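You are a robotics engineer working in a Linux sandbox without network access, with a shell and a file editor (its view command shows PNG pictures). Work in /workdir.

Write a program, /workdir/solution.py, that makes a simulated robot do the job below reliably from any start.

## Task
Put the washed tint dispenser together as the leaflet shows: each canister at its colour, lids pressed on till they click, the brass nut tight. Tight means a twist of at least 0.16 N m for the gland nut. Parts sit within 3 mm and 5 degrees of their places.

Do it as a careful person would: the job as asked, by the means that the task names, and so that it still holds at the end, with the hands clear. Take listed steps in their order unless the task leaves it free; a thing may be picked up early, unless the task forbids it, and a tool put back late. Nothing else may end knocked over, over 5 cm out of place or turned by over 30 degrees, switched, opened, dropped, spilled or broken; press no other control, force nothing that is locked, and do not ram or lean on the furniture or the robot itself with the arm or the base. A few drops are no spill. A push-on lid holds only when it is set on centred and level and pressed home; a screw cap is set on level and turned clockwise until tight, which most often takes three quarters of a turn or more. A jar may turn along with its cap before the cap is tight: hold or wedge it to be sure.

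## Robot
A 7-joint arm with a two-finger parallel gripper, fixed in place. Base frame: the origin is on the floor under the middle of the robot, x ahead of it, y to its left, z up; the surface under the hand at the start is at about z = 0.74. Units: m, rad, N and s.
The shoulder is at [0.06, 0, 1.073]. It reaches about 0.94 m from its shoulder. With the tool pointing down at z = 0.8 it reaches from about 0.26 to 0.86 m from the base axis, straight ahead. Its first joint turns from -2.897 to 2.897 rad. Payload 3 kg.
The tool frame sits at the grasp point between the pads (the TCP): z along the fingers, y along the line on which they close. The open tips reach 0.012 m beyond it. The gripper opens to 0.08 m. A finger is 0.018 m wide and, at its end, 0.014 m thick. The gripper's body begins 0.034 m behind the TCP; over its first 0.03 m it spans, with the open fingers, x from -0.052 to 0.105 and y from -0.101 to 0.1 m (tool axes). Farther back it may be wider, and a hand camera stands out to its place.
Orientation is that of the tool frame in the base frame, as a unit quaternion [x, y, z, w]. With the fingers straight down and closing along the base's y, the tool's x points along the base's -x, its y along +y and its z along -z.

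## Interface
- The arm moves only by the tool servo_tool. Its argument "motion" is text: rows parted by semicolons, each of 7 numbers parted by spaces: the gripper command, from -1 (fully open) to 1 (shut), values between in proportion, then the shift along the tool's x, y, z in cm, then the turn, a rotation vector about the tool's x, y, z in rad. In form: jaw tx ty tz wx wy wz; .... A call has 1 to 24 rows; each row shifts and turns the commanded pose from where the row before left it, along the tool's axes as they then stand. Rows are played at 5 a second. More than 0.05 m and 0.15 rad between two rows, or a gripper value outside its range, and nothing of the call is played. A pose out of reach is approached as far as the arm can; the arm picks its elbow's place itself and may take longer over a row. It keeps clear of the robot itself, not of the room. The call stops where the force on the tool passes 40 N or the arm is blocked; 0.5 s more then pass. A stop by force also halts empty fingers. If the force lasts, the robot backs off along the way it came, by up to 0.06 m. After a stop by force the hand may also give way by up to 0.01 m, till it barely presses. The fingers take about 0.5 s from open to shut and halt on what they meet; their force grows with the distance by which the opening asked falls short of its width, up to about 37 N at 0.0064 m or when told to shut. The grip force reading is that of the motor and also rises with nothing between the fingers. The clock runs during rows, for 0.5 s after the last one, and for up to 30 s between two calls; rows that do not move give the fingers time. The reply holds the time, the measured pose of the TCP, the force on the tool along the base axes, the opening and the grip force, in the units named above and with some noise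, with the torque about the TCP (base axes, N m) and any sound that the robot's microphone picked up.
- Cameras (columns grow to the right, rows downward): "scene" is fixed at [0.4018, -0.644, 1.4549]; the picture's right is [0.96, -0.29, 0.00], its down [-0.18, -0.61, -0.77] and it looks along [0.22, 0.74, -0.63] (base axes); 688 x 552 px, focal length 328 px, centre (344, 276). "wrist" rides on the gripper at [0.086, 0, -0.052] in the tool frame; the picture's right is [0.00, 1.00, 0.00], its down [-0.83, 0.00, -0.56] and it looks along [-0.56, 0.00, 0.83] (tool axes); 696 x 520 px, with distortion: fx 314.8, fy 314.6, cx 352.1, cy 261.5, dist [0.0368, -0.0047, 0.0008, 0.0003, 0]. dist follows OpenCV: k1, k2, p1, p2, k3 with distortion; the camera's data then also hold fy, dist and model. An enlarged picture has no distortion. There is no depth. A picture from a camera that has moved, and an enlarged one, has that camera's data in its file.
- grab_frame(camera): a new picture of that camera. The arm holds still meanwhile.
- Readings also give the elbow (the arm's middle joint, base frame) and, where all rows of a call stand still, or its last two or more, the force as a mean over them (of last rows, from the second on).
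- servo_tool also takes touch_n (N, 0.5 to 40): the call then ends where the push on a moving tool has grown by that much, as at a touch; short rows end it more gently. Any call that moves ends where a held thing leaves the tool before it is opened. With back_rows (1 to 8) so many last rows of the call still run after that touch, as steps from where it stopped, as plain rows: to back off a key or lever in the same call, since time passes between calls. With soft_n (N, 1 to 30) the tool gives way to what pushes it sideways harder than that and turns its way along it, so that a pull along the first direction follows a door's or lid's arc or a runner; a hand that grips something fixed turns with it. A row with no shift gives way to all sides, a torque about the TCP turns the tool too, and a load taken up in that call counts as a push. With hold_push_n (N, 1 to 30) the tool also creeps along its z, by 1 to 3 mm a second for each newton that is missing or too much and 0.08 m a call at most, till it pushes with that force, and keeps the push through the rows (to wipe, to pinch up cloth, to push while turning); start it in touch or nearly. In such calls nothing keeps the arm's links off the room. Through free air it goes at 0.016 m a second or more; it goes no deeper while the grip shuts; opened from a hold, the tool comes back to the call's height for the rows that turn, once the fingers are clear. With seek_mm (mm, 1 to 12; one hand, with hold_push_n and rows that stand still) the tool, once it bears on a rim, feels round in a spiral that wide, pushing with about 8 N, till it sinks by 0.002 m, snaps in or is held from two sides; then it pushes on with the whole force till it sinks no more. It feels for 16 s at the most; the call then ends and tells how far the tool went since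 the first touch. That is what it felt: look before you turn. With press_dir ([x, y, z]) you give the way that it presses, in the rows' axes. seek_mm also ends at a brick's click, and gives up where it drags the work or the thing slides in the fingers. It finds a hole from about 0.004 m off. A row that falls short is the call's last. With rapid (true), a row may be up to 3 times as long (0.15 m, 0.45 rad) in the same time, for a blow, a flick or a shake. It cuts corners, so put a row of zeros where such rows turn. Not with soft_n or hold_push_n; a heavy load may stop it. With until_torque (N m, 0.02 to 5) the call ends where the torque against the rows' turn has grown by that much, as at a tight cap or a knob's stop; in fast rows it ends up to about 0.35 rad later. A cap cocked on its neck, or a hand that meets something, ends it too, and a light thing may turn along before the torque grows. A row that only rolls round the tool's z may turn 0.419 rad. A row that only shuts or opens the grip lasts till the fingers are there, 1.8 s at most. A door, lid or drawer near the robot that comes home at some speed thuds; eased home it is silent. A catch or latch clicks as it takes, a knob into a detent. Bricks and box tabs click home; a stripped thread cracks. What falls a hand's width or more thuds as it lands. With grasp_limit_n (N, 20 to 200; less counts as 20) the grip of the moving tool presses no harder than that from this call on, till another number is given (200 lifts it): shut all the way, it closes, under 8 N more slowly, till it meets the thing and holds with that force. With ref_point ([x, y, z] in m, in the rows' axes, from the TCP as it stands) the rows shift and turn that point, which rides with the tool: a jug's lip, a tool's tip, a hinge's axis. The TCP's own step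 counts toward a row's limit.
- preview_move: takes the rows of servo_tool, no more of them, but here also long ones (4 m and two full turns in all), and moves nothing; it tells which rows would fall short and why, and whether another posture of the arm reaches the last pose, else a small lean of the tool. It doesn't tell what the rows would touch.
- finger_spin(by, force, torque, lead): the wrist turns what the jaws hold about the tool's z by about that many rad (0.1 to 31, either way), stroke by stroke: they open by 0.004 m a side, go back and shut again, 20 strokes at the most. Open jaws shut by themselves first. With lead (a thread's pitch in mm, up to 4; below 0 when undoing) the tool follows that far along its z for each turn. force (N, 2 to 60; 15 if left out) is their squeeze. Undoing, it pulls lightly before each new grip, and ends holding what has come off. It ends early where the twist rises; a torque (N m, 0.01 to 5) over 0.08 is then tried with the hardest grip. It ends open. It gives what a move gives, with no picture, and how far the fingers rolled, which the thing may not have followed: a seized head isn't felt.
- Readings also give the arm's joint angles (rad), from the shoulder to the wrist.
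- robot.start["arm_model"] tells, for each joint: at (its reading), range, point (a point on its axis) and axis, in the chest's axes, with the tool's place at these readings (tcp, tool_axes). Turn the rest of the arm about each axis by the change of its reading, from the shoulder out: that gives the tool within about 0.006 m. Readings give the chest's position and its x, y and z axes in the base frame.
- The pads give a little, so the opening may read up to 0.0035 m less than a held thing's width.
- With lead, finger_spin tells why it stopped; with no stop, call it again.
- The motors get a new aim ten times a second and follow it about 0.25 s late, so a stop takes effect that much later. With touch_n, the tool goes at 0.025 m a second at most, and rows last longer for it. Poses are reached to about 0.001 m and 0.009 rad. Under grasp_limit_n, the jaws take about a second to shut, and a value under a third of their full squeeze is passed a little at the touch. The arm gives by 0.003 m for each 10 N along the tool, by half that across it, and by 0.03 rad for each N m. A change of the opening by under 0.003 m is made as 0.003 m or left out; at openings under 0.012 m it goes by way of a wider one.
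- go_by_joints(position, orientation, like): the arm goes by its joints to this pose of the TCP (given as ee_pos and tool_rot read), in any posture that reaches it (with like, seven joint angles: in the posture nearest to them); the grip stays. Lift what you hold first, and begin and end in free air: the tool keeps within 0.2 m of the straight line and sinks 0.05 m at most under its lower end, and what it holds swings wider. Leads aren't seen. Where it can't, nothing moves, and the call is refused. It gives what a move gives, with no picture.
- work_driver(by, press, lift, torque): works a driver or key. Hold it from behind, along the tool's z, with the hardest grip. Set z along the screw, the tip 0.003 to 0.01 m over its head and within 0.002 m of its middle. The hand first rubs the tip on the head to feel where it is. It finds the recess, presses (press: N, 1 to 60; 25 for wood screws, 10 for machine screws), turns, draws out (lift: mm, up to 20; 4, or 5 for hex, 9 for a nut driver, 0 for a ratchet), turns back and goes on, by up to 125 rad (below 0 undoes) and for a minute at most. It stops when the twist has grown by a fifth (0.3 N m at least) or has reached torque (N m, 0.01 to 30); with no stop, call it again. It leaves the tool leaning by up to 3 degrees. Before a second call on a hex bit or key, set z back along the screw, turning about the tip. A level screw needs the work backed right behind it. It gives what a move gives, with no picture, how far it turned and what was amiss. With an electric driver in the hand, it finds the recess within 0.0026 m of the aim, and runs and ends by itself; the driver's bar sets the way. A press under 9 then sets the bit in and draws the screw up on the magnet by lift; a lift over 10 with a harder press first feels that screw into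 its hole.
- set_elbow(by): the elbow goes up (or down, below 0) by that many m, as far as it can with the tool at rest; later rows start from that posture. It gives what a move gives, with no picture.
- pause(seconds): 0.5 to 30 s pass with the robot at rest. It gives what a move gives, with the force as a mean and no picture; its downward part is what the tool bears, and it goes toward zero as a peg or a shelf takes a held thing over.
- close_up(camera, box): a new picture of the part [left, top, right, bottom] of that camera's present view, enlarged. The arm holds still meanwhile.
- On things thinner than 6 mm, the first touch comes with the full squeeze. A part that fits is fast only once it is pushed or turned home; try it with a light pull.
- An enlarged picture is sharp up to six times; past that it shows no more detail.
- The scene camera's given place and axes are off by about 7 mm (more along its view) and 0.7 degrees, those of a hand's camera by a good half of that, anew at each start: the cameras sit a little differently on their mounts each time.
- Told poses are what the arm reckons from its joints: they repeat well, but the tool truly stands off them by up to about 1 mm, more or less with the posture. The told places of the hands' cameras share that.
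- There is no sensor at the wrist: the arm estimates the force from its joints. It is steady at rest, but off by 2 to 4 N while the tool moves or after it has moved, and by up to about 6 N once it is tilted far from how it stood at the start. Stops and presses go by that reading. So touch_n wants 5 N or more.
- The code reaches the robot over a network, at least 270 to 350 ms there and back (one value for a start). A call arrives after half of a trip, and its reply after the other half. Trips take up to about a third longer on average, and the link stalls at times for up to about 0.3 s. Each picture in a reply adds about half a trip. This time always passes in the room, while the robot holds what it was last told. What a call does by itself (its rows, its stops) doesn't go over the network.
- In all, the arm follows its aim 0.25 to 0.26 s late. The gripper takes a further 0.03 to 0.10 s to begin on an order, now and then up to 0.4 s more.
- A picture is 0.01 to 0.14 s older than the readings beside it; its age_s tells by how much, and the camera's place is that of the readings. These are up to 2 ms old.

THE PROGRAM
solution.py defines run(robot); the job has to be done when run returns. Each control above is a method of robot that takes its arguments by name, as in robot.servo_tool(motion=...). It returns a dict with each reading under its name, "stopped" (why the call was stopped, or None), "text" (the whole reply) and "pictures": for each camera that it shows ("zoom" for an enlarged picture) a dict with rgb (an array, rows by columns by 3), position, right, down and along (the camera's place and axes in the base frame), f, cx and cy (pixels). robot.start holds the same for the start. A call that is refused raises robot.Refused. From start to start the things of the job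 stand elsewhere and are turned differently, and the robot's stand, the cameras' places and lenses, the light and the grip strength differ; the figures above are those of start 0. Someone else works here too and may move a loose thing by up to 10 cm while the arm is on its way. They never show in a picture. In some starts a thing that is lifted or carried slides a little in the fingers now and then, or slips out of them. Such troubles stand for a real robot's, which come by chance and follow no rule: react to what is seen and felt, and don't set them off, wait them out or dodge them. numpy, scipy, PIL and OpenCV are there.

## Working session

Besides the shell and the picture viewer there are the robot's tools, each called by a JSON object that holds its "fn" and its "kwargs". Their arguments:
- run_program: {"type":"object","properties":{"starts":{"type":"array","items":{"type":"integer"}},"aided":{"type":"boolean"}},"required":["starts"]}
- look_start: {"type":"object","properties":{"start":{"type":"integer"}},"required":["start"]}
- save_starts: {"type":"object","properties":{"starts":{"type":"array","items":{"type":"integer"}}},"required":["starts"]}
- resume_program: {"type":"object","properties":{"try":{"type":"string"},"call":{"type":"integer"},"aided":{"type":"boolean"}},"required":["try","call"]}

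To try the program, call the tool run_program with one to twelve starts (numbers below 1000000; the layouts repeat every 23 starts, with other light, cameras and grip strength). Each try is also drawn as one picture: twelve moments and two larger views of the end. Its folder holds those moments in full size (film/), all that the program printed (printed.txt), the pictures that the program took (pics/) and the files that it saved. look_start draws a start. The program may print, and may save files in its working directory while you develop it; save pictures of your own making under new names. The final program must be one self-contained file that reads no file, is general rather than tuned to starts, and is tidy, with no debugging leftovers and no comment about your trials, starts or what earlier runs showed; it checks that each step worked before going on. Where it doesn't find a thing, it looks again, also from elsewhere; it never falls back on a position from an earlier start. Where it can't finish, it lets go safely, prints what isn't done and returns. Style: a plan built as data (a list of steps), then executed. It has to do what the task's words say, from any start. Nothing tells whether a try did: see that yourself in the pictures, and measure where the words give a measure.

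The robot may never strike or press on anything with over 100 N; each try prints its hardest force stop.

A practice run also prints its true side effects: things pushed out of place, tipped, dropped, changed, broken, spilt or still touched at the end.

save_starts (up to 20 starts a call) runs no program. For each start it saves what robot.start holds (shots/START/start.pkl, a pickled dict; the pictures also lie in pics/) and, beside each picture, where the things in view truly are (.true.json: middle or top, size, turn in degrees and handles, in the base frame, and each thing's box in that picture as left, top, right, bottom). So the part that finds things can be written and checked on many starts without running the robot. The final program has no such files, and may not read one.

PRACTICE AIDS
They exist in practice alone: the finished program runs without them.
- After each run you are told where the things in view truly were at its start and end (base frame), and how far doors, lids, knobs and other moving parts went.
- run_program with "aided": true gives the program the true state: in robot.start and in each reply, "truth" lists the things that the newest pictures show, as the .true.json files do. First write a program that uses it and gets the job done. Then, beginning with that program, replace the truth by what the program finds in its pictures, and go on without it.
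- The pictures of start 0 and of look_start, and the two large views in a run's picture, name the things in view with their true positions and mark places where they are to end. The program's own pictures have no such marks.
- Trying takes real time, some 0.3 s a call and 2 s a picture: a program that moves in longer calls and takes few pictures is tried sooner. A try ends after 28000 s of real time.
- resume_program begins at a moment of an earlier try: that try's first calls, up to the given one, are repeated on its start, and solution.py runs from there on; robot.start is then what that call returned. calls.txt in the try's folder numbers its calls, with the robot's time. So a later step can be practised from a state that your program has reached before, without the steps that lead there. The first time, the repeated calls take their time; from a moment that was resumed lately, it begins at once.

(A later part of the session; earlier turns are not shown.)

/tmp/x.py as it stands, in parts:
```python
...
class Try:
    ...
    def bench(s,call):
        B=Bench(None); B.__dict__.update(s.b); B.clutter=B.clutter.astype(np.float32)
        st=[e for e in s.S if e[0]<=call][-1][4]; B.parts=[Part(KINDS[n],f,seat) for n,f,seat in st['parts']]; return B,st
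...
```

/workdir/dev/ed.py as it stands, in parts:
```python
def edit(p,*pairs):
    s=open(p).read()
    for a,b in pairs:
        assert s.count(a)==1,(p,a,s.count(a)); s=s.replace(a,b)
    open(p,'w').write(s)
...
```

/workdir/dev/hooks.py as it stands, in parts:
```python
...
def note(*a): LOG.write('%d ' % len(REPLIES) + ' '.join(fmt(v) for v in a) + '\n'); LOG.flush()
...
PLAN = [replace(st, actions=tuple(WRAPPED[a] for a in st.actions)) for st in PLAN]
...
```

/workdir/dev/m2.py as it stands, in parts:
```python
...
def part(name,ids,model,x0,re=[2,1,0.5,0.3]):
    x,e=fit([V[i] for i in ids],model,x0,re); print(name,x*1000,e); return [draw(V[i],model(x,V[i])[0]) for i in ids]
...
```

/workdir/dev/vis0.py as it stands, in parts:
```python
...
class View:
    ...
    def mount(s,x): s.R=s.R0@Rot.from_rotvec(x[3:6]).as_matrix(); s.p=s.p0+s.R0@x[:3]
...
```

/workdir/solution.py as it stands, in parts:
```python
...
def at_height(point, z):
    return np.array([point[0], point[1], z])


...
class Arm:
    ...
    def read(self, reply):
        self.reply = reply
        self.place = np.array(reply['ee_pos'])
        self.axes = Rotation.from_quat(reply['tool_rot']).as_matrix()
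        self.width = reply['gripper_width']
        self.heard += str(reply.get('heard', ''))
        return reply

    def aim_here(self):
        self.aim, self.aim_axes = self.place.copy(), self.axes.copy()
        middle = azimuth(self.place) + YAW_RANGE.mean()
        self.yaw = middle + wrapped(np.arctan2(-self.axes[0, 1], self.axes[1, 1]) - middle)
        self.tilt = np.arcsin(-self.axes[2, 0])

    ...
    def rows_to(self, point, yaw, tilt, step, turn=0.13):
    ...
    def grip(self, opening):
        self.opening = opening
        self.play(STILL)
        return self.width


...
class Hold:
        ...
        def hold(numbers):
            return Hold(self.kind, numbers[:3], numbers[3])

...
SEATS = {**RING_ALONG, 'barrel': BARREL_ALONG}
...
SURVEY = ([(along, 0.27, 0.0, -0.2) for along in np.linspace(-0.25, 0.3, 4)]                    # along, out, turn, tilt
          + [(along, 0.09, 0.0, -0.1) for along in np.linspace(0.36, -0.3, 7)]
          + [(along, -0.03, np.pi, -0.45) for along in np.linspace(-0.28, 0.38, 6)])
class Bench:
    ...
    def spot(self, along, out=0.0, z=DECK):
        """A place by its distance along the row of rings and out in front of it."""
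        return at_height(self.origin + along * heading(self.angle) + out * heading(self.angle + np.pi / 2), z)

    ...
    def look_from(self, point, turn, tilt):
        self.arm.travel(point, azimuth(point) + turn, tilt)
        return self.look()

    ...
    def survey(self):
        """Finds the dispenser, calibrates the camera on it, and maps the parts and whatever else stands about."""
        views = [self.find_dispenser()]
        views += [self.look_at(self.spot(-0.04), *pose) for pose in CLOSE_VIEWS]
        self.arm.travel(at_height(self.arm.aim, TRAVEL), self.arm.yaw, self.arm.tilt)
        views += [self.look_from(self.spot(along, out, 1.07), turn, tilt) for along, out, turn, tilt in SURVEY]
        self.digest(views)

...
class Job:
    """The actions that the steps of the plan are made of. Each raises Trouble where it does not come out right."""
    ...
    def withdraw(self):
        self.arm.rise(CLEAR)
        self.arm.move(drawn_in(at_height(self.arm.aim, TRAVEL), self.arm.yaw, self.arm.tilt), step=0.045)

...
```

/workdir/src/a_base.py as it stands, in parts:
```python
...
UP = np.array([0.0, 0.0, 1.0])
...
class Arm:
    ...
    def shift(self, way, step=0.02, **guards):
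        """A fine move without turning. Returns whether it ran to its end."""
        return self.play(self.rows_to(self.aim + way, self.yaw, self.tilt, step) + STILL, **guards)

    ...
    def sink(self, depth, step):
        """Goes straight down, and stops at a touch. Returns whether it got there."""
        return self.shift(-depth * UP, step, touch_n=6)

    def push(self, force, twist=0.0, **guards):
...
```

```bash
cd /workdir && cat src/f_job.py
```

```text
# ---------------------------------------------------------------- the work

TILTS = np.linspace(-0.8, 0.8, 17)
TURNS = np.radians(np.arange(-97.5, 190, 7.5))
CLEAR = 0.95            # height of the grasp point at which the hand is over all that stands on the deck
CARRY = 0.915           # height of a carried part's foot
LEAST_GAP = 0.0015
SEATED = 0.002          # how far over its place a part may stop
LID_HOME = 0.066        # height of a clicked lid over the deck
NUT_GRASP = 0.0805      # height of the grasp point over the deck for turning the nut, with the palm just over the rod
NUT_TIGHT = 0.060       # height of the tight nut over the deck
NUT_TORQUE = 0.25       # well over the twist asked for, since the arm only estimates it
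MOST_TURN = 40.0
ATTEMPTS = 6
REMEDIES = ({'force': 10}, {'force': 10, 'seek_mm': 3}, {'force': 14, 'seek_mm': 3}, {'force': 20})
PLUNGER_REMEDIES = ({'force': 10, 'twist': 0.25}, {'force': 10, 'twist': -0.25}, {'force': 14, 'seek_mm': 3},
                    {'force': 20, 'twist': 0.25}, {'force': 25, 'twist': -0.25})


def best_yaw(room, skin, points, tilt, top, shunned=()):
    """The cost and yaw of the best way for the hand to stand at these points, and to rise from them to a height."""
    def cost(yaw):
        if not in_reach(at_height(points[-1], top), yaw, tilt):
            return np.inf
        gap = min(room.gap(skin, point, yaw, tilt) for point in points)
        return ((np.exp(-gap / 0.003) if gap >= LEAST_GAP else np.inf) + 0.01 * abs(yaw - azimuth(points[0]) - 0.5)
                + sum(0.5 * np.cos(yaw - other) ** 8 for other in shunned))

    return min((cost(yaw), yaw) for yaw in azimuth(points[0]) + TURNS)


@dataclass(frozen=True)
class Grip:
    cost: float
    height: float = 0.0
    opening: float = 0.0
    tilt: float = 0.0
    yaw: float = 0.0
    seat_yaw: float = 0.0


class Job:
    """The actions that the steps of the plan are made of. Each raises Trouble where it does not come out right."""

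    def __init__(self, robot):
        self.arm = Arm(robot)
        self.bench = Bench(self.arm)
        self.part = self.grip = self.hold = self.target = None
        self.shunned = []

    def choose_grip(self, part, seat):
        """The grip that leaves the hand most room, both where the part stands and at its seat."""
        kind, best, way_out = part.kind, Grip(np.inf), self.bench.way_out(part)
        here, there = self.bench.room(part), self.bench.room(part, seat)
        feet = np.linspace(part.foot, part.foot + way_out, 3 if way_out.any() else 1)
        ways = [(0.25 * tilt ** 2 * (1 + (tilt > 0)) + 0.1 * rank + 0.06 * (spare < 0.01), tilt, height, spare)
                for tilt in TILTS for rank, height in enumerate(kind.grips) for spare in (0.014, 0.008)]
        for cost, tilt, height, spare in sorted(ways):
            if cost < best.cost:
                top = max(CLEAR, CARRY + height)
                pick, yaw = best_yaw(here, hand_points(kind.width + spare), feet + height * UP, tilt, top, self.shunned)
                put, seat_yaw = best_yaw(there, hand_points(kind.width + 0.008), [seat + (kind.rest + height) * UP], tilt, top)
                if cost + pick + put < best.cost:
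                    best = Grip(cost + pick + put, height, kind.width + spare, tilt, yaw, seat_yaw)
        return best

    def loose(self, kind):
        return sorted((part for part in self.bench.parts if part.kind is kind and not part.seat),
                      key=lambda part: apart(part.foot, self.arm.place))

    def find(self, step):
        """Looks down on a part of the step's kind, and picks a grip for it."""
        bench, kind = self.bench, KINDS[step.part]
        for _ in range(6):
            if not self.loose(kind):
                bench.search(kind)
            expected = self.loose(kind)[0]
            shown = bench.notice(bench.look_at(expected.foot, 0, -0.3, TRAVEL))
            for part in self.loose(kind):
                if part in shown and apart(part.foot, expected.foot) < 0.03:
                    self.part, self.grip = part, self.choose_grip(part, bench.spot(SEATS[step.seat]))
                    if self.grip.cost == np.inf:
                        raise Trouble('there is no room to take it')
                    return
            bench.parts = [part for part in bench.parts if part is not expected]
        raise Trouble('it was not found')

    def follow(self, part):
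        foot, share = self.bench.locate([self.bench.look()], part.kind, part.foot)
        note('locate', share, foot - part.foot)
        if share < part.kind.proof - 0.1:
            raise Trouble('it is no longer where it was')
        part.foot = foot

    def take(self, step):
        """Comes down on the part, looking on the way that it is still there, and shuts the fingers on it."""
        arm, part, grip, kind = self.arm, self.part, self.grip, self.part.kind
        arm.opening = grip.opening
        arm.travel(at_height(part.foot, TRAVEL), grip.yaw, grip.tilt)
        arm.move(at_height(part.foot, CLEAR), grip.yaw, grip.tilt)
        for height, pace in ((kind.height + 0.025, 0.005), (grip.height, 0.003)):
            self.follow(part)
            arm.shift(at_height(part.foot - arm.place, -0.004))
            if not arm.sink(arm.place[2] - part.foot[2] - height, pace):
                self.shunned.append(grip.yaw)
                raise Trouble('the hand touched something near it')
        if abs(arm.grip(0) - kind.width) > 0.003:
            raise Trouble('the fingers did not close on it')
        tilt = np.arcsin(-arm.axes[2, 0])
        self.hold = Hold(kind, (part.foot - arm.place) @ arm.axes @ attitude(0, tilt).T, tilt)
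        note('gripped', arm.width, self.hold)

    def lift(self, step):
        arm, bench, part = self.arm, self.bench, self.part
        way_out, free = bench.way_out(part), 0.034 if part.kind.stand else 0.008
        if way_out.any():
            arm.rise(arm.aim[2] + free)
            arm.move(arm.aim + way_out, step=0.005)
        arm.rise(max(CLEAR, CARRY + self.grip.height))
        bench.parts.remove(part)
        if part.kind.stand:
            bench.fixed.append((part.foot, 0.024, TABLE + 0.03))
        self.watch_hold()
        along, out = bench.along_and_out(part.foot)
        if out < -0.02:
            arm.travel(bench.spot(along, 0, arm.aim[2]), arm.yaw, self.hold.tilt, 0.02)

    def watch_hold(self):
        """A view with the held part's place in it, which follows any slide in the fingers."""
        view = self.bench.look()
        if abs(view.width - self.hold.kind.width) > 0.003:
            raise Trouble('it slipped out of the fingers')
        hold, share = self.hold.refitted(view)
        self.hold = hold.at_depth(self.hold.offset[2]) if abs(hold.offset[2] - self.hold.offset[2]) < 0.0015 else hold
        note('watch', view.width, hold, share, self.hold)
        view.held = [hold.pose(view.tool, view.tool_axes)]
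        return view

    def held_foot(self):
        return self.hold.pose(self.arm.place, self.arm.axes)[1]

    def height_over(self, level):
        """How far the held part's foot is over a level of its seat."""
        return self.held_foot()[2] - self.target[2] - level

    def line_up(self, step):
        """Looks at the held part and its seat together, and brings the one just over the other."""
        arm, kind, yaw, views = self.arm, self.hold.kind, self.grip.seat_yaw, []
        self.target = self.bench.spot(SEATS[step.seat])
        arm.travel(at_height(self.target, max(CLEAR, CARRY + self.grip.height)), yaw, self.hold.tilt, 0.02)
        for rise in (0.035, 0.009):
            foot = self.target + (kind.mouth + rise) * UP
            arm.move(foot - Rotation.from_rotvec(yaw * UP).apply(self.hold.offset), yaw, self.hold.tilt, 0.02)
            views.append(self.watch_hold())
            before = self.target
            self.target, share = fit(views, lambda foot, _: [(kind.guide, foot, EYE)], at_height(self.target, DECK),
                                     (0.002, 0.002, 0.0003), others=self.bench.screens(self.target))
            note('target', share, self.target - before)
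        self.home_in(kind.mouth)

    def home_in(self, level):
        """Steps down to just over a level, each step taking out a part of the miss: the joints stick if they are only nudged."""
        for count in range(10):
            miss, spare = self.target - self.held_foot(), self.height_over(level) - 0.002
            if np.hypot(*miss[:2]) < 0.0003 and spare < 0.001:
                break
            self.arm.shift(at_height(miss * (0.6 if count else 1), -np.clip(spare, 0, 0.002)))
        note('miss', count, self.target - self.held_foot())

    def lower(self, step):
        """Lets the part down into its seat. Where it sticks it is pushed, and where it bears on a rim it feels for the hole."""
        arm, kind = self.arm, self.hold.kind
        if kind.rim < kind.mouth and arm.sink(self.height_over(kind.rim) - 0.008, 0.002):
            self.home_in(kind.rim)
        for remedy in PLUNGER_REMEDIES if kind.shape is PLUNGER else REMEDIES:
            done = arm.sink(self.height_over(kind.rest) + 0.0015, 0.002)
            note('lower', done, self.height_over(kind.rest), self.target - self.held_foot(), arm.reply['force'])
            if self.height_over(kind.rest) > SEATED:
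                arm.push(**remedy)
                note('REMEDY', remedy, self.height_over(kind.rest), self.target - self.held_foot(), arm.reply['stopped'])
            if self.height_over(kind.rest) < SEATED:
                return
        if self.height_over(kind.rest) > (0.0045 if kind.shape is NUT else 0.003):
            raise Trouble('it would not go in')

    def release(self, step):
        kind = self.hold.kind
        self.arm.grip(kind.width + 0.008)
        self.part, self.hold = Part(kind, self.target + kind.rest * UP, step.seat), None
        self.bench.parts.append(self.part)

    def press(self, step):
        """Presses the lid home with a fingertip on either side of the shaft."""
        arm, top = self.arm, self.part.foot + self.part.kind.height * UP
        corner = attitude(arm.yaw, arm.tilt) @ [0.009 * np.sign(round(arm.tilt, 1)), 0, 0.012]
        arm.rise(top[2] + 0.02)
        arm.opening = 0.026
        arm.shift(top - corner + 0.004 * UP - arm.place, 0.004)
        arm.sink(0.006, 0.002)
        for force in (18, 26, 34):
            if 'snap' not in arm.heard:
                arm.push(force)
                note('press', force, arm.heard, arm.place + corner - top, arm.reply['force'], arm.reply['stopped'])
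        if 'snap' not in arm.heard:
            raise Trouble('it did not click')
        self.part.foot = self.target + LID_HOME * UP

    def choose_swing(self, point):
        """The tilt at which the hand can turn farthest round the nut, and the yaws from and to which it does."""
        room, skin, swings = self.bench.room(self.part, point), hand_points(self.part.kind.width + 0.008), []
        for tilt in TILTS:
            low = None
            for yaw in azimuth(point) + np.arange(*YAW_RANGE, 0.05):
                free = room.gap(skin, point, yaw, tilt) > 0.005 and in_reach(at_height(point, 0.93), yaw, tilt)
                low = (yaw if low is None else low) if free else None
                if free and yaw - low > 0.3:
                    swings.append((yaw - low - 4 * abs(tilt), tilt, (yaw + low) / 2, min((yaw - low) / 2, 0.95)))
        if not swings:
            raise Trouble('there is no room to turn it')
        _, tilt, middle, half = max(swings)
        return tilt, middle + half, middle - half

    def screw(self, step):
        """Turns the nut down stroke by stroke, till the twist has stopped several strokes in a row."""
        arm, point, width = self.arm, self.target + NUT_GRASP * UP, self.part.kind.width
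        tilt, start, end = self.choose_swing(point)
        note('swing', tilt, start - azimuth(point), end - azimuth(point))
        arm.rise(0.93)
        arm.opening = width + 0.008
        arm.travel(at_height(point, 0.93), start, tilt)
        arm.move(at_height(point, 0.93), start, tilt)
        arm.shift(at_height(point - arm.place, -0.004))
        if not arm.sink(arm.place[2] - point[2], 0.003):
            raise Trouble('the hand touched something near it')
        turned, stops = 0.0, 0
        while stops < 4:
            if turned > MOST_TURN:
                raise Trouble('it does not get tight')
            arm.move(point, start, tilt)
            arm.shift(point - arm.place)
            if abs(arm.grip(0) - width) > 0.003:
                raise Trouble('the fingers did not close on it')
            arm.play(arm.rows_to(arm.aim, end, tilt, 1, 0.1), until_torque=NUT_TORQUE)
            stops = stops + 1 if 'torque' in str(arm.reply['stopped']) else 0
            turned += max(start - arm.yaw, 0.1)
            note('stroke', turned, stops, arm.width, arm.reply['gripper_force'], arm.place - point, arm.reply['force'], arm.reply['ft_torque'])
            arm.grip(width + 0.008)
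        self.part.foot = self.target + NUT_TIGHT * UP

    def check(self, step):
        """Rises from the part, and sees that it sits at its place."""
        arm, bench, part = self.arm, self.bench, self.part
        arm.rise(max(0.93, part.foot[2] + part.kind.height + 0.03))
        arm.grip(FULL_OPENING)
        first = bench.seen_at(part, bench.look())
        self.withdraw()
        if not any(foot is not None and abs(foot[2] - part.foot[2]) < 0.003 for foot in chain([first], bench.sightings(part))):
            raise Trouble('it does not sit at its place')

    def withdraw(self):
        self.arm.rise(CLEAR)
        self.arm.move(drawn_in(at_height(self.arm.aim, TRAVEL), self.arm.yaw, self.arm.tilt), step=0.045)

    def recover(self, step):
        """Gets clear after a trouble, and sees where the part is. Returns the action to go on from."""
        arm, kind = self.arm, KINDS[step.part]
        if self.hold and abs(arm.grip(0) - kind.width) < 0.003:
            arm.rise(max(CLEAR, CARRY + self.grip.height))
            return step.actions.index(Job.line_up)
        if arm.opening < kind.width and arm.width > 0.003:
            arm.grip(kind.width + 0.008)
        self.hold = None
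        self.withdraw()
        arm.grip(FULL_OPENING)
        self.bench.parts = [part for part in self.bench.parts if (part.kind, part.seat) != (kind, step.seat)]
        if self.target is not None:
            self.part = Part(kind, self.target + kind.rest * UP, step.seat)
            if any(foot is not None for foot in self.bench.sightings(self.part)):
                self.bench.parts.append(self.part)
                return step.actions.index(Job.release) + 1
        return 0

    def do(self, step, first=0):
        self.target, self.shunned, self.arm.heard = None, [], ''
        for attempt in range(ATTEMPTS):
            try:
                for action in step.actions[self.recover(step) if attempt else first:]:
                    action(self, step)
                return
            except Trouble as trouble:
                print(f'{step}: {trouble}')
                note('TROUBLE', trouble, self.arm.place)
        raise Trouble('it failed again and again')

    def let_go(self):
        """Sets down what the hand still holds, where it was taken from, and gets clear."""
        arm = self.arm
        if self.hold:
            arm.rise(max(CLEAR, CARRY + self.grip.height))
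            arm.travel(at_height(self.part.foot + self.bench.way_out(self.part), arm.aim[2]), self.grip.yaw, self.hold.tilt, 0.02)
            arm.sink(self.held_foot()[2] - TABLE, 0.004)
            arm.grip(self.hold.kind.width + 0.008)
        self.withdraw()


@dataclass(frozen=True)
class Step:
    part: str
    seat: str
    actions: tuple

    def __str__(self):
        return f'{self.part} ({self.seat} seat)'


PUT_IN = (Job.find, Job.take, Job.lift, Job.line_up, Job.lower, Job.release)
PLAN = [
    *(Step(f'{colour} canister', colour, (*PUT_IN, Job.check)) for colour in RING_ALONG),
    *(Step('paddle', colour, (*PUT_IN, Job.check)) for colour in RING_ALONG),
    *(Step('lid', colour, (*PUT_IN, Job.press, Job.check)) for colour in RING_ALONG),
    Step('plunger', 'barrel', (*PUT_IN, Job.check)),
    Step('nut', 'barrel', (*PUT_IN, Job.screw, Job.check)),
]


def run(robot):
    job, left = Job(robot), list(PLAN)
    try:
        job.bench.survey()
        while left:
            job.do(left[0])
            left.pop(0)
    except Trouble as trouble:
        print(f'Stopped: {trouble}. Not done: {", ".join(map(str, left))}.')
        try:
            job.let_go()
        except Trouble as further:
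            print(f'The hand is not clear: {further}.')
```

```bash
cd /workdir && cat dev/hooks.py dev/off.py dev/show.py dev/ed.py dev/resume.py dev/r2.py; cat dev/t5.py; cat dev/t16.py; ls runs | tail -30; nproc; free -g
```

```text
import pickle, traceback
LOG = open('log.txt', 'w'); REPLIES = []; STATE = []
def fmt(v):
    if isinstance(v, Hold): return '<%.1f %.1f %.1f t%.3f>' % (*(1000 * v.offset), v.tilt)
    if isinstance(v, np.ndarray): return '[' + ' '.join('%.1f' % (1000 * x) for x in v) + ']'
    if isinstance(v, (float, np.floating)): return '%.3f' % v if abs(v) > 0.1 else '%.4f' % v
    return str(v)[:110]
def note(*a): LOG.write('%d ' % len(REPLIES) + ' '.join(fmt(v) for v in a) + '\n'); LOG.flush()
class Spy:
    def __init__(s, robot): s.r = robot; s.start = robot.start; s.Refused = robot.Refused
    def __getattr__(s, name):
        def call(**kw):
            rep = getattr(s.r, name)(**kw)
            REPLIES.append((name, kw, {k: v for k, v in rep.items() if k not in ('pictures', 'text')}))
            if rep.get('heard'): note('HEARD', rep['heard'])
            return rep
        return call
def wrap(action):
    def inner(job, step):
        STATE.append((len(REPLIES), action.__name__, step.part, step.seat, pickle.dumps(dict(
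            parts=[(p.kind.name, p.foot, p.seat) for p in job.bench.parts], target=job.target, grip=job.grip and job.grip.__dict__,
            hold=job.hold and (job.hold.offset, job.hold.tilt), part=job.part and job.part.foot))))
        if action.__name__ == 'find': note('=====', step.part, step.seat)
        JOB[:] = [job]
        out = action(job, step)
        if action.__name__ == 'find':
            g = job.grip; note('grip', job.part.foot, 'cost %.2f h%.3f o%.3f t%.1f' % (g.cost, g.height, g.opening, g.tilt), 'turn %.1f %.1f' % (g.yaw - azimuth(job.part.foot), g.seat_yaw - azimuth(job.bench.spot(SEATS[step.seat]))))
        return out
    inner.__name__ = action.__name__
    return inner
JOB = []; WRAPPED = {}
for st in PLAN:
    for a in st.actions: WRAPPED.setdefault(a, wrap(a))
PLAN = [replace(st, actions=tuple(WRAPPED[a] for a in st.actions)) for st in PLAN]
for a, w in WRAPPED.items(): setattr(Job, a.__name__, w)
_run = run
def run(robot):
    try: _run(Spy(robot))
    except Exception: print(traceback.format_exc()[-900:])
    finally:
        b = JOB[0].bench if JOB else None
        pickle.dump(dict(model=robot.start.get('arm_model'), replies=REPLIES, state=STATE, bench=b and dict(origin=b.origin, angle=b.angle, mount=b.mount, grey=b.grey, corner=b.corner, fixed=b.fixed, clutter=b.clutter.astype(np.float16))), open('log.pkl', 'wb'))
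import glob, json, sys, time, os
sys.path.insert(0,'/workdir/dev')
from mont import mont
np.set_printoptions(precision=4, suppress=True, linewidth=170)
def load(path):
    pic=json.load(open(path[:-4]+'.json')); pic['rgb']=cv2.imread(path)[:,:,::-1].copy(); return pic
CAMERA_AXES = np.array([[0.0, -0.827, -0.5622], [1.0, 0.0, 0.0], [0.0, -0.5622, 0.827]])
def fake(pic,width):
    A=Rotation.from_matrix(np.c_[pic['right'],pic['down'],pic['along']]@CAMERA_AXES.T)
    return {'pictures':{'wrist':pic},'ee_pos':pic['position']-A.apply(CAMERA_PLACE),'tool_rot':A.as_quat(),'gripper_width':width}
def views_of(run,mount=np.zeros(6),width=0.08):
    out=[]
    for f in sorted(glob.glob(run+'/pics/*_wrist.png')):
        pic=load(f); v=View(fake(pic,width),mount); v.rgb=pic['rgb']; v.name=os.path.basename(f); out.append(v)
    return out
def truth_of(s):
    out={}
    for c in ('scene','wrist'):
        for t in json.load(open(f'/workdir/shots/{s%23}/pics/000_{c}.true.json'))['things']: out[(t['name'],tuple(t['centre']))]=t
    return list(out.values())
def draw(v,pieces,im=None,others=(),k=1):
    im=cv2.resize(v.rgb,None,fx=k,fy=k,interpolation=cv2.INTER_CUBIC) if im is None else im
    for shape,foot,axes in pieces:
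        P,T=outline(v,shape,foot,axes,others)
        for u in v.project(foot+P@axes.T): cv2.circle(im,tuple(np.int32(np.round(((u+0.5)*k-0.5)*16))),14,(0,255,0),-1,cv2.LINE_AA,4)
    return im
RUNS={int(r.split('start')[1]):r for r in sorted(glob.glob('/workdir/runs/02[01]_*'))}
import pickle
class Try:
    def __init__(s,run):
        s.dir=glob.glob(f'/workdir/runs/{run}')[0]; d=pickle.load(open(s.dir+'/log.pkl','rb')); s.R=d['replies']; s.S=[(*e[:4],pickle.loads(e[4])) for e in d['state']]; s.b=d['bench']
        s.frames=[i for i,r in enumerate(s.R) if r[0]=='grab_frame']; s.files=dict(zip(s.frames,sorted((f for f in glob.glob(s.dir+'/pics/*_wrist.png') if '/000_' not in f),key=lambda f:int(os.path.basename(f).split('_')[0]))))
    def reading(s,i):
        while 'ee_pos' not in s.R[i][2]: i-=1
        return s.R[i][2]
    def view(s,i):
        pic=load(s.files[i]); v=View({**s.reading(i),'pictures':{'wrist':pic}},s.b['mount']); v.rgb=pic['rgb']; return v
    def bench(s,call):
        B=Bench(None); B.__dict__.update(s.b); B.clutter=B.clutter.astype(np.float32)
        st=[e for e in s.S if e[0]<=call][-1][4]; B.parts=[Part(KINDS[n],f,seat) for n,f,seat in st['parts']]; return B,st
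def note(*a): pass
import pickle,sys,glob
d=pickle.load(open(glob.glob('/workdir/runs/'+sys.argv[1])[0]+'/log.pkl','rb'))
for i in range(int(sys.argv[2]),min(int(sys.argv[3]),len(d['replies']))):
    n,kw,r=d['replies'][i]
    if n=='grab_frame': print(i+1,'pic'); continue
    m=kw.get('motion','').split(';'); k={a:b for a,b in kw.items() if a not in('motion','position','orientation','like')}
    print(i+1,n[:5],len(m),' '.join('%.2f'%float(v) for v in m[0].split()),k,r['ee_pos'],'F',r['force'],'w',r['gripper_width'],r['joint angles'] if len(sys.argv)>4 else '',(r['stopped'] or '')[:90])
def edit(p,*pairs):
    s=open(p).read()
    for a,b in pairs:
        assert s.count(a)==1,(p,a,s.count(a)); s=s.replace(a,b)
    open(p,'w').write(s)
def between(p,a,b,new):
    s=open(p).read(); i=s.index(a); j=s.index(b,i) if b else len(s); open(p,'w').write(s[:i]+new+s[j:])

def restore(robot, run, call):
    import glob
    d = pickle.load(open(glob.glob('/workdir/runs/' + run)[0] + '/log.pkl', 'rb'))
    robot.start['arm_model'] = d['model']
    job = Job(robot); B = job.bench; B.__dict__.update(d['bench']); B.clutter = B.clutter.astype(np.float32)
    entry = [e for e in d['state'] if e[0] <= call][-1]; st = pickle.loads(entry[4])
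    B.parts = [Part(KINDS[n], f, seat) for n, f, seat in st['parts']]
    index = [i for i, s in enumerate(PLAN) if (s.part, s.seat) == entry[2:4]][0]; kind = KINDS[entry[2]]
    job.target = st['target']; job.grip = st['grip'] and Grip(**st['grip']); job.hold = st['hold'] and Hold(kind, *st['hold'])
    if st['part'] is not None:
        job.part = ([p for p in B.parts if np.allclose(p.foot, st['part'])] or [Part(kind, st['part'])])[0]
    jaw = [float(kw['motion'].split()[0]) for n, kw, r in d['replies'][:call] if n == 'servo_tool'][-1]
    job.arm.opening = (1 - jaw) / 2 * FULL_OPENING
    JOB[:] = [job]
    return job, index, [a.__name__ for a in PLAN[index].actions].index(entry[1])
def go_on(job, index, first):
    step = PLAN[index]
    target = job.target
    class Keep(Job):
        target = property(lambda s: s._t, lambda s, v: setattr(s, "_t", target if v is None else v))
    job.__class__ = Keep; job.do(step, first); target = job.target; job.__class__ = Job; job.target = target
    for step in PLAN[index + 1:]: job.do(step)
def _run(robot):
    job, index, first = restore(robot, '030_start3', 534)
    arm = job.arm; step = PLAN[index]; kind = job.hold.kind
    T = job.target.copy()
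    arm.sink(job.height_over(0.078), 0.002)
    for dx, dy in [(0,2),(0,1.3),(0,0.7),(0,-2),(0,-1.3),(0,-0.7),(2,0),(1.3,0),(0.7,0),(-2,0),(-1.3,0),(-0.7,0),(0,0)]:
        job.target = T + [dx/1000, dy/1000, 0]
        job.home_in(0.0705)
        ok = arm.sink(0.008, 0.001)
        a = job.held_foot() - T; f = arm.reply['force']
        arm.push(12)
        b = job.held_foot() - T
        up = arm.shift(0.082 * UP + at_height(0*UP, 0) - (job.held_foot() - T)[2] * UP, 0.002, touch_n=10)
        note('TRIAL', dx, dy, ok, a, f, b, 'up', up, job.held_foot() - T, arm.width, arm.heard)
        if not up: break
NAMES={'red tint canister':'red canister','yellow tint canister':'yellow canister','blue tint canister':'blue canister','stirring paddle':'paddle','canister lid':'lid','pump plunger':'plunger','gland nut':'nut'}
def disp(s):
    st=pickle.load(open(f'shots/{s}/start.pkl','rb')); v=View(st,np.zeros(6))
    sc,o,a=spot_dispenser(v,(0.6,0.15),0.55); a=np.round(a/(np.pi/4))*np.pi/4
    if abs(a-np.pi/2)<0.1: o=np.array([0.7147+np.round((o[0]-0.71)/0.1)*0.1,-0.1635+np.round((o[1]+0.1635)/0.05)*0.05,0])
    elif abs(a)<0.1: o=np.array([0.5865,-0.0155,0])
    else:
        u,w=heading(a),heading(a+np.pi/2); r=np.array([0.656,0.4956,0]); d=at_height(o,0)-r; o=r+u*np.round(d@u/0.05)*0.05+w*np.round((d@w-0.004)/0.05)*0.05
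    return at_height(o,DECK),a,st
def ideal(s):
    o,a,st=disp(s)
    class R: start=st
    J=Job(R); B=J.bench; B.origin,B.angle=o,a; B.corner=o[:2]-MAP_CELL*MAP_CELLS/2
    B.fixed=[(B.spot(x),0.030,DECK+RING_HEIGHT) for x in RING_ALONG.values()]+[(B.spot(BARREL_ALONG,out),0.0045,DECK+0.035) for out in np.linspace(0.015,SPOUT_END,17)]+[(B.spot(BARREL_ALONG),0.0135,DECK+0.07)]
    B.clutter=B.height_map([(B.spot(0.3685,0.06*k-0.005),0.012,0.877 if k<2 else 0.822) for k in range(4)]+[(B.spot(x,-0.12-d),0.006,TABLE+d*2.2) for x in np.arange(-0.2,0.13,0.008) for d in np.arange(0,0.12,0.008)])
    B.clutter[B.clutter==np.float32(DECK)]=0
    B.parts=[Part(KINDS[NAMES[t['name']]],at_height(t['centre'],KINDS[NAMES[t['name']]].floor)) for t in truth_of(s) if t['name'] in NAMES]
    return J,B
if __name__=='__main__':
  for s in map(int,sys.argv[1:]) if sys.argv[1:] else range(23):
    J,B=ideal(s); out=[]; t=time.time()
    for step in PLAN:
        if not J.loose(KINDS[step.part]): continue
        p=J.loose(KINDS[step.part])[0]; seat=B.spot(SEATS[step.seat]); g=J.choose_grip(p,seat)
        if g.cost>0.15 or B.way_out(p).any(): out.append('%s %.2f t%.1f out%.0f'%(step.part.split()[-1],g.cost,g.tilt,1000*np.linalg.norm(B.way_out(p))))
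        p.foot=seat+p.kind.rest*UP; p.seat='x'; J.part=p
    pt=seat+NUT_GRASP*UP
    if not in_reach(at_height(pt,0.93),azimuth(pt),0): tl,a,b=J.choose_swing(pt); out.append('SWING t%.1f %.1f..%.1f'%(tl,a-azimuth(pt),b-azimuth(pt)))
    print(s,len(B.parts),'%.0fs'%(time.time()-t),'; '.join(out),flush=True)
for run in sys.argv[1:]:
    T=Try(run); B=Bench(None); B.origin,B.angle=T.b['origin']+[0.002,-0.002,0],T.b['angle']; s=int(run.split('start')[1]); t=time.time()
    V=[T.view(i) for i in T.frames if i<T.S[0][0]][-22:]
    for v in V: v.remount(np.zeros(6))
    B.digest(V)
    Tr=[(NAMES[t['name']],np.array(t['centre'])) for t in truth_of(s) if t['name'] in NAMES]
    miss=[(n,c[:2]) for n,c in Tr if not any(p.kind.name==n and apart(p.foot,c)<0.004 for p in B.parts)]
    extra=[(p.kind.name,p.foot[:2]) for p in B.parts if not any(p.kind.name==n and apart(p.foot,c)<0.004 for n,c in Tr)]
    print(s,'%.0fs'%(time.time()-t),len(B.parts),'miss',miss,'extra',extra,flush=True)
022_start20
023_start1
024_start1
025_start1
026_start0
026_start13
026_start16
026_start2
026_start4
026_start6
027_start6
028_start16
028_start2
028_start8
029_start8
030_start13
030_start15
030_start3
030_start5
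030_start7
030_start9
031_start3
032_start11
032_start12
032_start14
032_start17
032_start18
032_start19
032_start21
032_start7
2
               total        used        free      shared  buff/cache   available
Mem:               3           0           3           0           0           3
Swap:              0           0           0
```

View /workdir/start0/pics/000_scene.png

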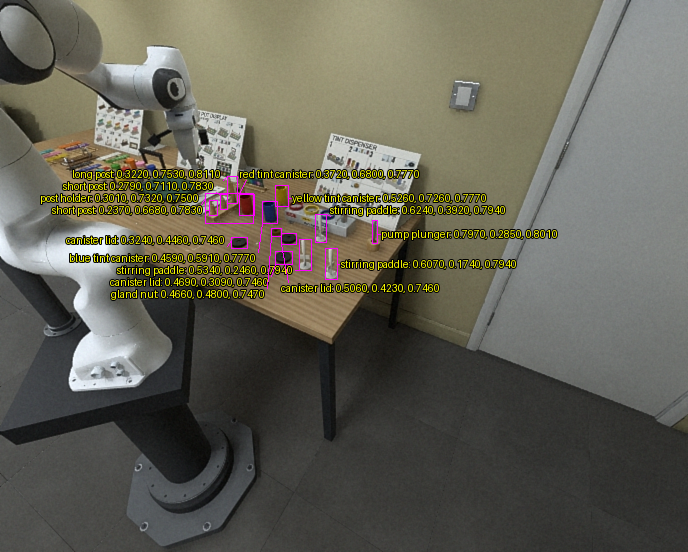

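```bash
cd /workdir && python - <<'E'
from dev.ed import *
edit('src/f_job.py',("if share < part.kind.proof - 0.1:","if share < 0.3:"))
edit('src/a_base.py',('''        """Goes straight down, and stops at a touch. Returns whether it got there."""
        return self.shift(-depth * UP, step, touch_n=6)
''','''        """Goes straight down till a touch that lasts, since the force is only an estimate. Returns whether it got there."""
        goal = self.aim - depth * UP
        for _ in range(4):
            before = self.place[2]
            if self.shift(goal - self.aim, step, touch_n=6):
                return True
            if before - self.place[2] < 0.0015:
                break
        return False
'''))
E
grep -H -E "TROUBLE|HEARD" runs/0[23]*/log.txt | grep -v snap | cut -c1-200; grep -n -i -E "slip|drop|fell|tipp" runs/0[23]*/printed.txt | cut -c1-220 | head -40
```

```text
runs/026_start0/log.txt:103 TROUBLE it would not go in [568.0 582.3 856.8]
runs/026_start13/log.txt:88 TROUBLE the hand touched something beside it [862.9 -15.0 815.7]
runs/026_start13/log.txt:348 TROUBLE it would not go in [660.6 -14.4 876.3]
runs/026_start16/log.txt:132 TROUBLE the hand touched something beside it [866.1 264.4 834.8]
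runs/026_start16/log.txt:273 TROUBLE it was not found [491.5 365.2 851.9]
runs/026_start16/log.txt:308 TROUBLE the fingers did not close on it [866.2 264.3 824.4]
runs/026_start2/log.txt:204 TROUBLE stopped in row 5: the force on the tool passed its limit at 53 N (the readings are from after the stop); the c [632.2 347.9 906.7]
runs/026_start4/log.txt:396 HEARD thud
runs/026_start4/log.txt:396 TROUBLE stopped in row 8: the held thing left the tool; the commanded pose is now the measured one [181.3 523.4 951.3]
runs/026_start4/log.txt:416 TROUBLE stopped in row 6: the held thing left the tool; the commanded pose is now the measured one [181.7 523.3 891.8]
runs/026_start6/log.txt:150 TROUBLE it would not go in [715.5 -114.0 859.8]
runs/028_start16/log.txt:164 TROUBLE it is no longer where it was [787.0 336.8 840.3]
runs/028_start8/log.txt:1265 TROUBLE it does not get tight [830.9 319.9 865.6]
runs/028_start8/log.txt:2692 TROUBLE it does not get tight [830.5 320.1 865.1]
runs/028_start8/log.txt:4147 TROUBLE it does not get tight [830.3 320.1 866.0]
runs/028_start8/log.txt:5602 TROUBLE it does not get tight [829.7 320.3 865.9]
runs/028_start8/log.txt:7050 TROUBLE it does not get tight [830.5 320.1 866.2]
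runs/028_start8/log.txt:8505 TROUBLE it does not get tight [830.4 319.9 866.1]
runs/030_start3/log.txt:677 TROUBLE it does not get tight [761.6 390.0 866.0]
runs/030_start3/log.txt:748 TROUBLE it was not found [405.3 777.8 1070.1]
runs/030_start3/log.txt:823 TROUBLE it was not found [405.6 778.2 1070.1]
runs/030_start3/log.txt:897 TROUBLE it was not found [406.1 777.1 1070.0]
runs/030_start3/log.txt:972 TROUBLE it was not found [405.7 777.2 1069.9]
runs/030_start3/log.txt:1046 TROUBLE it was not found [406.6 777.6 1070.1]
runs/030_start5/log.txt:370 TROUBLE it is no longer where it was [515.5 -109.3 780.5]
runs/030_start7/log.txt:348 TROUBLE it was not found [537.6 -13.9 1029.8]
runs/030_start7/log.txt:403 TROUBLE it was not found [447.3 53.8 1029.6]
runs/030_start7/log.txt:481 TROUBLE it was not found [448.0 54.1 1029.5]
runs/030_start7/log.txt:539 TROUBLE it was not found [551.2 78.5 1029.5]
runs/030_start7/log.txt:600 TROUBLE it was not found [537.8 -13.6 1029.6]
runs/030_start7/log.txt:658 TROUBLE it was not found [447.1 53.9 1029.5]
runs/030_start9/log.txt:135 TROUBLE it slipped out of the fingers [476.4 653.7 904.8]
runs/030_start9/log.txt:150 TROUBLE it is no longer where it was [474.4 649.9 840.4]
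runs/030_start9/log.txt:246 TROUBLE it slipped out of the fingers [604.8 432.3 910.5]
runs/032_start11/log.txt:245 TROUBLE the hand touched something near it [610.0 161.7 940.7]
runs/032_start12/log.txt:84 TROUBLE it is no longer where it was [411.9 563.8 840.3]
runs/032_start12/log.txt:105 TROUBLE it slipped out of the fingers [334.0 517.7 904.4]
runs/032_start12/log.txt:472 HEARD thud
runs/032_start12/log.txt:472 TROUBLE it slipped out of the fingers [474.3 377.6 949.5]
runs/032_start14/log.txt:237 HEARD thud
runs/032_start14/log.txt:237 TROUBLE it slipped out of the fingers [576.0 -50.2 1006.7]
runs/032_start14/log.txt:401 TROUBLE it was not found [744.8 218.8 1069.5]
runs/032_start14/log.txt:462 TROUBLE it was not found [744.5 218.9 1069.7]
runs/032_start14/log.txt:526 TROUBLE it was not found [744.8 218.3 1069.7]
runs/032_start14/log.txt:590 TROUBLE it was not found [744.7 218.2 1069.8]
runs/032_start14/log.txt:712 TROUBLE it was not found [744.7 219.2 1070.3]
runs/032_start14/log.txt:864 TROUBLE it was not found [744.4 218.7 1069.7]
runs/032_start17/log.txt:320 TROUBLE it is no longer where it was [697.2 169.4 780.1]
runs/032_start17/log.txt:335 TROUBLE it is no longer where it was [697.1 169.6 779.6]
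runs/032_start17/log.txt:350 TROUBLE it is no longer where it was [697.1 169.6 779.8]
runs/032_start17/log.txt:365 TROUBLE it is no longer where it was [698.2 168.4 779.5]
runs/032_start17/log.txt:384 HEARD thud
runs/032_start17/log.txt:384 TROUBLE it slipped out of the fingers [697.8 170.0 917.1]
runs/032_start17/log.txt:400 TROUBLE it is no longer where it was [697.4 170.3 779.0]
runs/032_start19/log.txt:87 TROUBLE it is no longer where it was [658.3 113.3 840.3]
runs/032_start21/log.txt:86 TROUBLE it is no longer where it was [299.4 604.1 840.6]
runs/032_start7/log.txt:87 TROUBLE the hand touched something near it [672.4 185.0 887.0]
runs/032_start7/log.txt:462 TROUBLE it is no longer where it was [490.0 60.0 780.3]
runs/030_start9/printed.txt:1:yellow canister (yellow seat): it slipped out of the fingers
runs/030_start9/printed.txt:3:paddle (red seat): it slipped out of the fingers
runs/032_start12/printed.txt:2:red canister (red seat): it slipped out of the fingers
runs/032_start12/printed.txt:3:lid (blue seat): it slipped out of the fingers
runs/032_start14/printed.txt:1:paddle (yellow seat): it slipped out of the fingers
runs/032_start17/printed.txt:5:lid (red seat): it slipped out of the fingers
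```

```bash
cd /workdir && ls runs/032_start14 runs/032_start14/pics | head -20; tail -30 runs/032_start14/log.txt; python dev/show.py 032_start14 228 242; cat dev/t17.py; cat dev/mont.py
```

```text
runs/032_start14:
calls.txt
film
film.png
log.pkl
log.txt
pics
printed.txt
solution.py

runs/032_start14/pics:
000_scene.json
000_scene.png
000_wrist.json
000_wrist.png
005_wrist.json
005_wrist.png
009_wrist.json
009_wrist.png
013_wrist.json
237 TROUBLE it slipped out of the fingers [576.0 -50.2 1006.7]
245 sits 0.224 [-0.4 -0.1 3.0]
248 sits 0.212 [-0.0 -0.9 7.6]
251 sits 0.238 [0.2 -0.3 0.3]
254 sits 0.200 [0.2 -0.1 -3.2]
254 ===== paddle yellow
258 grip [460.4 -418.5 740.5] cost 0.01 h0.092 o0.026 t0.0 turn 0.5 0.5
262 locate 0.687 [-0.1 0.3 0.0]
266 locate 0.646 [-0.5 0.0 0.0]
269 gripped 0.0123 <0.2 -0.3 -91.4 t0.004>
272 watch 0.0122 <-0.2 1.0 -91.2 t-0.001> 0.647 <-0.0 1.0 -91.4 t-0.001>
276 watch 0.0122 <0.1 0.6 -91.5 t-0.002> 0.573 <0.1 0.6 -91.4 t-0.002>
276 target 0.811 [0.2 -0.3 -0.0]
279 watch 0.0122 <0.4 0.4 -91.6 t-0.001> 0.649 <0.3 0.4 -91.4 t-0.001>
279 target 0.798 [0.0 -0.2 -0.0]
282 miss 3 [0.0 0.0 -77.9]
284 lower False 0.0004 [-0.3 0.7 -5.4] [-1.1, 0.7, 1.2]
289 sits 0.791 [-0.2 -0.9 0.6]
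291 ===== paddle blue
401 TROUBLE it was not found [744.8 218.8 1069.5]
404 ===== paddle blue
462 TROUBLE it was not found [744.5 218.9 1069.7]
465 ===== paddle blue
526 TROUBLE it was not found [744.8 218.3 1069.7]
529 ===== paddle blue
590 TROUBLE it was not found [744.7 218.2 1069.8]
593 ===== paddle blue
712 TROUBLE it was not found [744.7 219.2 1070.3]
715 ===== paddle blue
864 TROUBLE it was not found [744.4 218.7 1069.7]
229 pause 1  {'seconds': 0.5} [0.5033, 0.0075, 0.8738] F [-1.3, 1.3, 0.5] w 0.0263  
230 pic
231 servo 3 0.34 0.05 0.07 0.40 0.00 0.00 0.00 {} [0.5019, 0.0076, 0.8696] F [-1.2, 1.9, 0.4] w 0.0263  
232 servo 15 0.34 0.00 0.00 0.29 0.00 0.00 0.00 {'touch_n': 6} [0.5024, 0.008, 0.8322] F [-0.2, 0.0, 1.1] w 0.0263  
233 servo 2 1.00 0.00 0.00 0.00 0.00 0.00 0.00 {} [0.5023, 0.0079, 0.8322] F [-0.4, 0.0, 1.2] w 0.0123  
234 servo 7 1.00 0.00 0.00 -2.49 0.00 0.00 0.00 {} [0.5019, 0.0083, 1.0066] F [-1.5, -0.8, -1.0] w 0.0123  
235 pause 1  {'seconds': 0.5} [0.502, 0.0083, 1.0066] F [-1.5, -0.7, -0.9] w 0.0123  
236 pic
237 servo 14 1.00 -0.68 -1.82 0.00 -0.00 0.00 0.02 {} [0.576, -0.0502, 1.0067] F [-1.1, -0.4, 0.5] w 0.0  stopped in row 5: the held thing left the tool; the commanded pose is now the measured one
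238 servo 2 1.00 0.00 0.00 0.00 0.00 0.00 0.00 {} [0.5757, -0.0502, 1.0068] F [-1.0, -0.3, 0.6] w 0.0  
239 servo 1 1.00 0.00 0.00 0.00 0.00 -0.00 0.00 {} [0.5757, -0.0502, 1.0068] F [-1.0, -0.1, 0.7] w 0.0  
240 servo 1 1.00 0.00 -0.00 -2.33 0.00 0.00 0.00 {} [0.5758, -0.0501, 1.03] F [-0.3, 0.4, -0.4] w 0.0  
241 servo 2 -1.00 0.00 0.00 0.00 0.00 0.00 0.00 {} [0.5758, -0.0501, 1.0299] F [-0.4, 0.5, -0.1] w 0.08  
242 servo 8 -1.00 -0.61 -0.62 0.44 -0.00 -0.00 0.12 {} [0.6415, -0.073, 0.9954] F [-1.9, 0.5, -0.5] w 0.08  
T=Try('032_start14'); p=np.array([0.497,-0.11,0.753]); ims=[]
for i in T.frames:
    if i<237: continue
    v=T.view(i); u=v.project(p).astype(int)
    if 80<u[0]<616 and 60<u[1]<400 and len(ims)<8: ims.append(v.rgb[u[1]-60:u[1]+60,u[0]-80:u[0]+80]); print(i,v.eye)
mont(ims,'/tmp/m.png',cols=4,w=360,h=270)
import cv2, numpy as np
def mont(ims, name, cols=4, w=520, h=390, labels=None):
    out=[]
    for i,im in enumerate(ims):
        s=min(w/im.shape[1],h/im.shape[0]); im=cv2.resize(im,None,fx=s,fy=s,interpolation=cv2.INTER_AREA if s<1 else cv2.INTER_CUBIC)
        t=np.zeros((h,w,3),np.uint8); t[:min(h,im.shape[0]),:min(w,im.shape[1])]=im[:h,:w]
        cv2.putText(t,str(labels[i] if labels else i),(4,18),0,0.6,(255,255,0),2); out.append(t)
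    while len(out)%cols: out.append(np.zeros((h,w,3),np.uint8))
    cv2.imwrite(name,np.vstack([np.hstack(out[i:i+cols]) for i in range(0,len(out),cols)])[:,:,::-1])
```

```bash
cd /workdir && cat > dev/d1.py <<'E'
def _run(robot):
    job = Job(robot); arm, bench = job.arm, job.bench; bench.survey()
    rng = np.random.default_rng(int(1e4 * abs(bench.mount[0] * 1e3)))
    for step in PLAN:
        try:
            for action in step.actions[:3]: action(job, step)
            goal = at_height(bench.spot(SEATS[step.seat]), arm.aim[2]); f = rng.uniform(0.1, 0.75)
            rows = arm.rows_to(arm.aim + f * (goal - arm.aim), arm.yaw + f * (job.grip.seat_yaw - arm.yaw), arm.tilt, 0.02)[-22:]
            text = '; '.join(' '.join('%.5f' % v for v in (1 if i < len(rows) - 2 else 1 - 2 * (job.hold.kind.width + 0.01) / 0.08, *r)) for i, r in enumerate(rows))
            arm.read(robot.servo_tool(motion=text)); arm.aim_here(); job.hold = None; arm.grip(0.08)
            note('DROP', step.part, arm.place); job.withdraw()
        except Trouble as t:
            note('TROUBLE', t); job.hold = None; arm.grip(0.08); job.withdraw()
    note('SURVEY')
    for along, out, turn, tilt in SURVEY: bench.look_from(bench.spot(along, out, 1.07), turn, tilt)
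E
cat src/*.py dev/hooks.py dev/d1.py > solution.py
```

```text
(no output)
```

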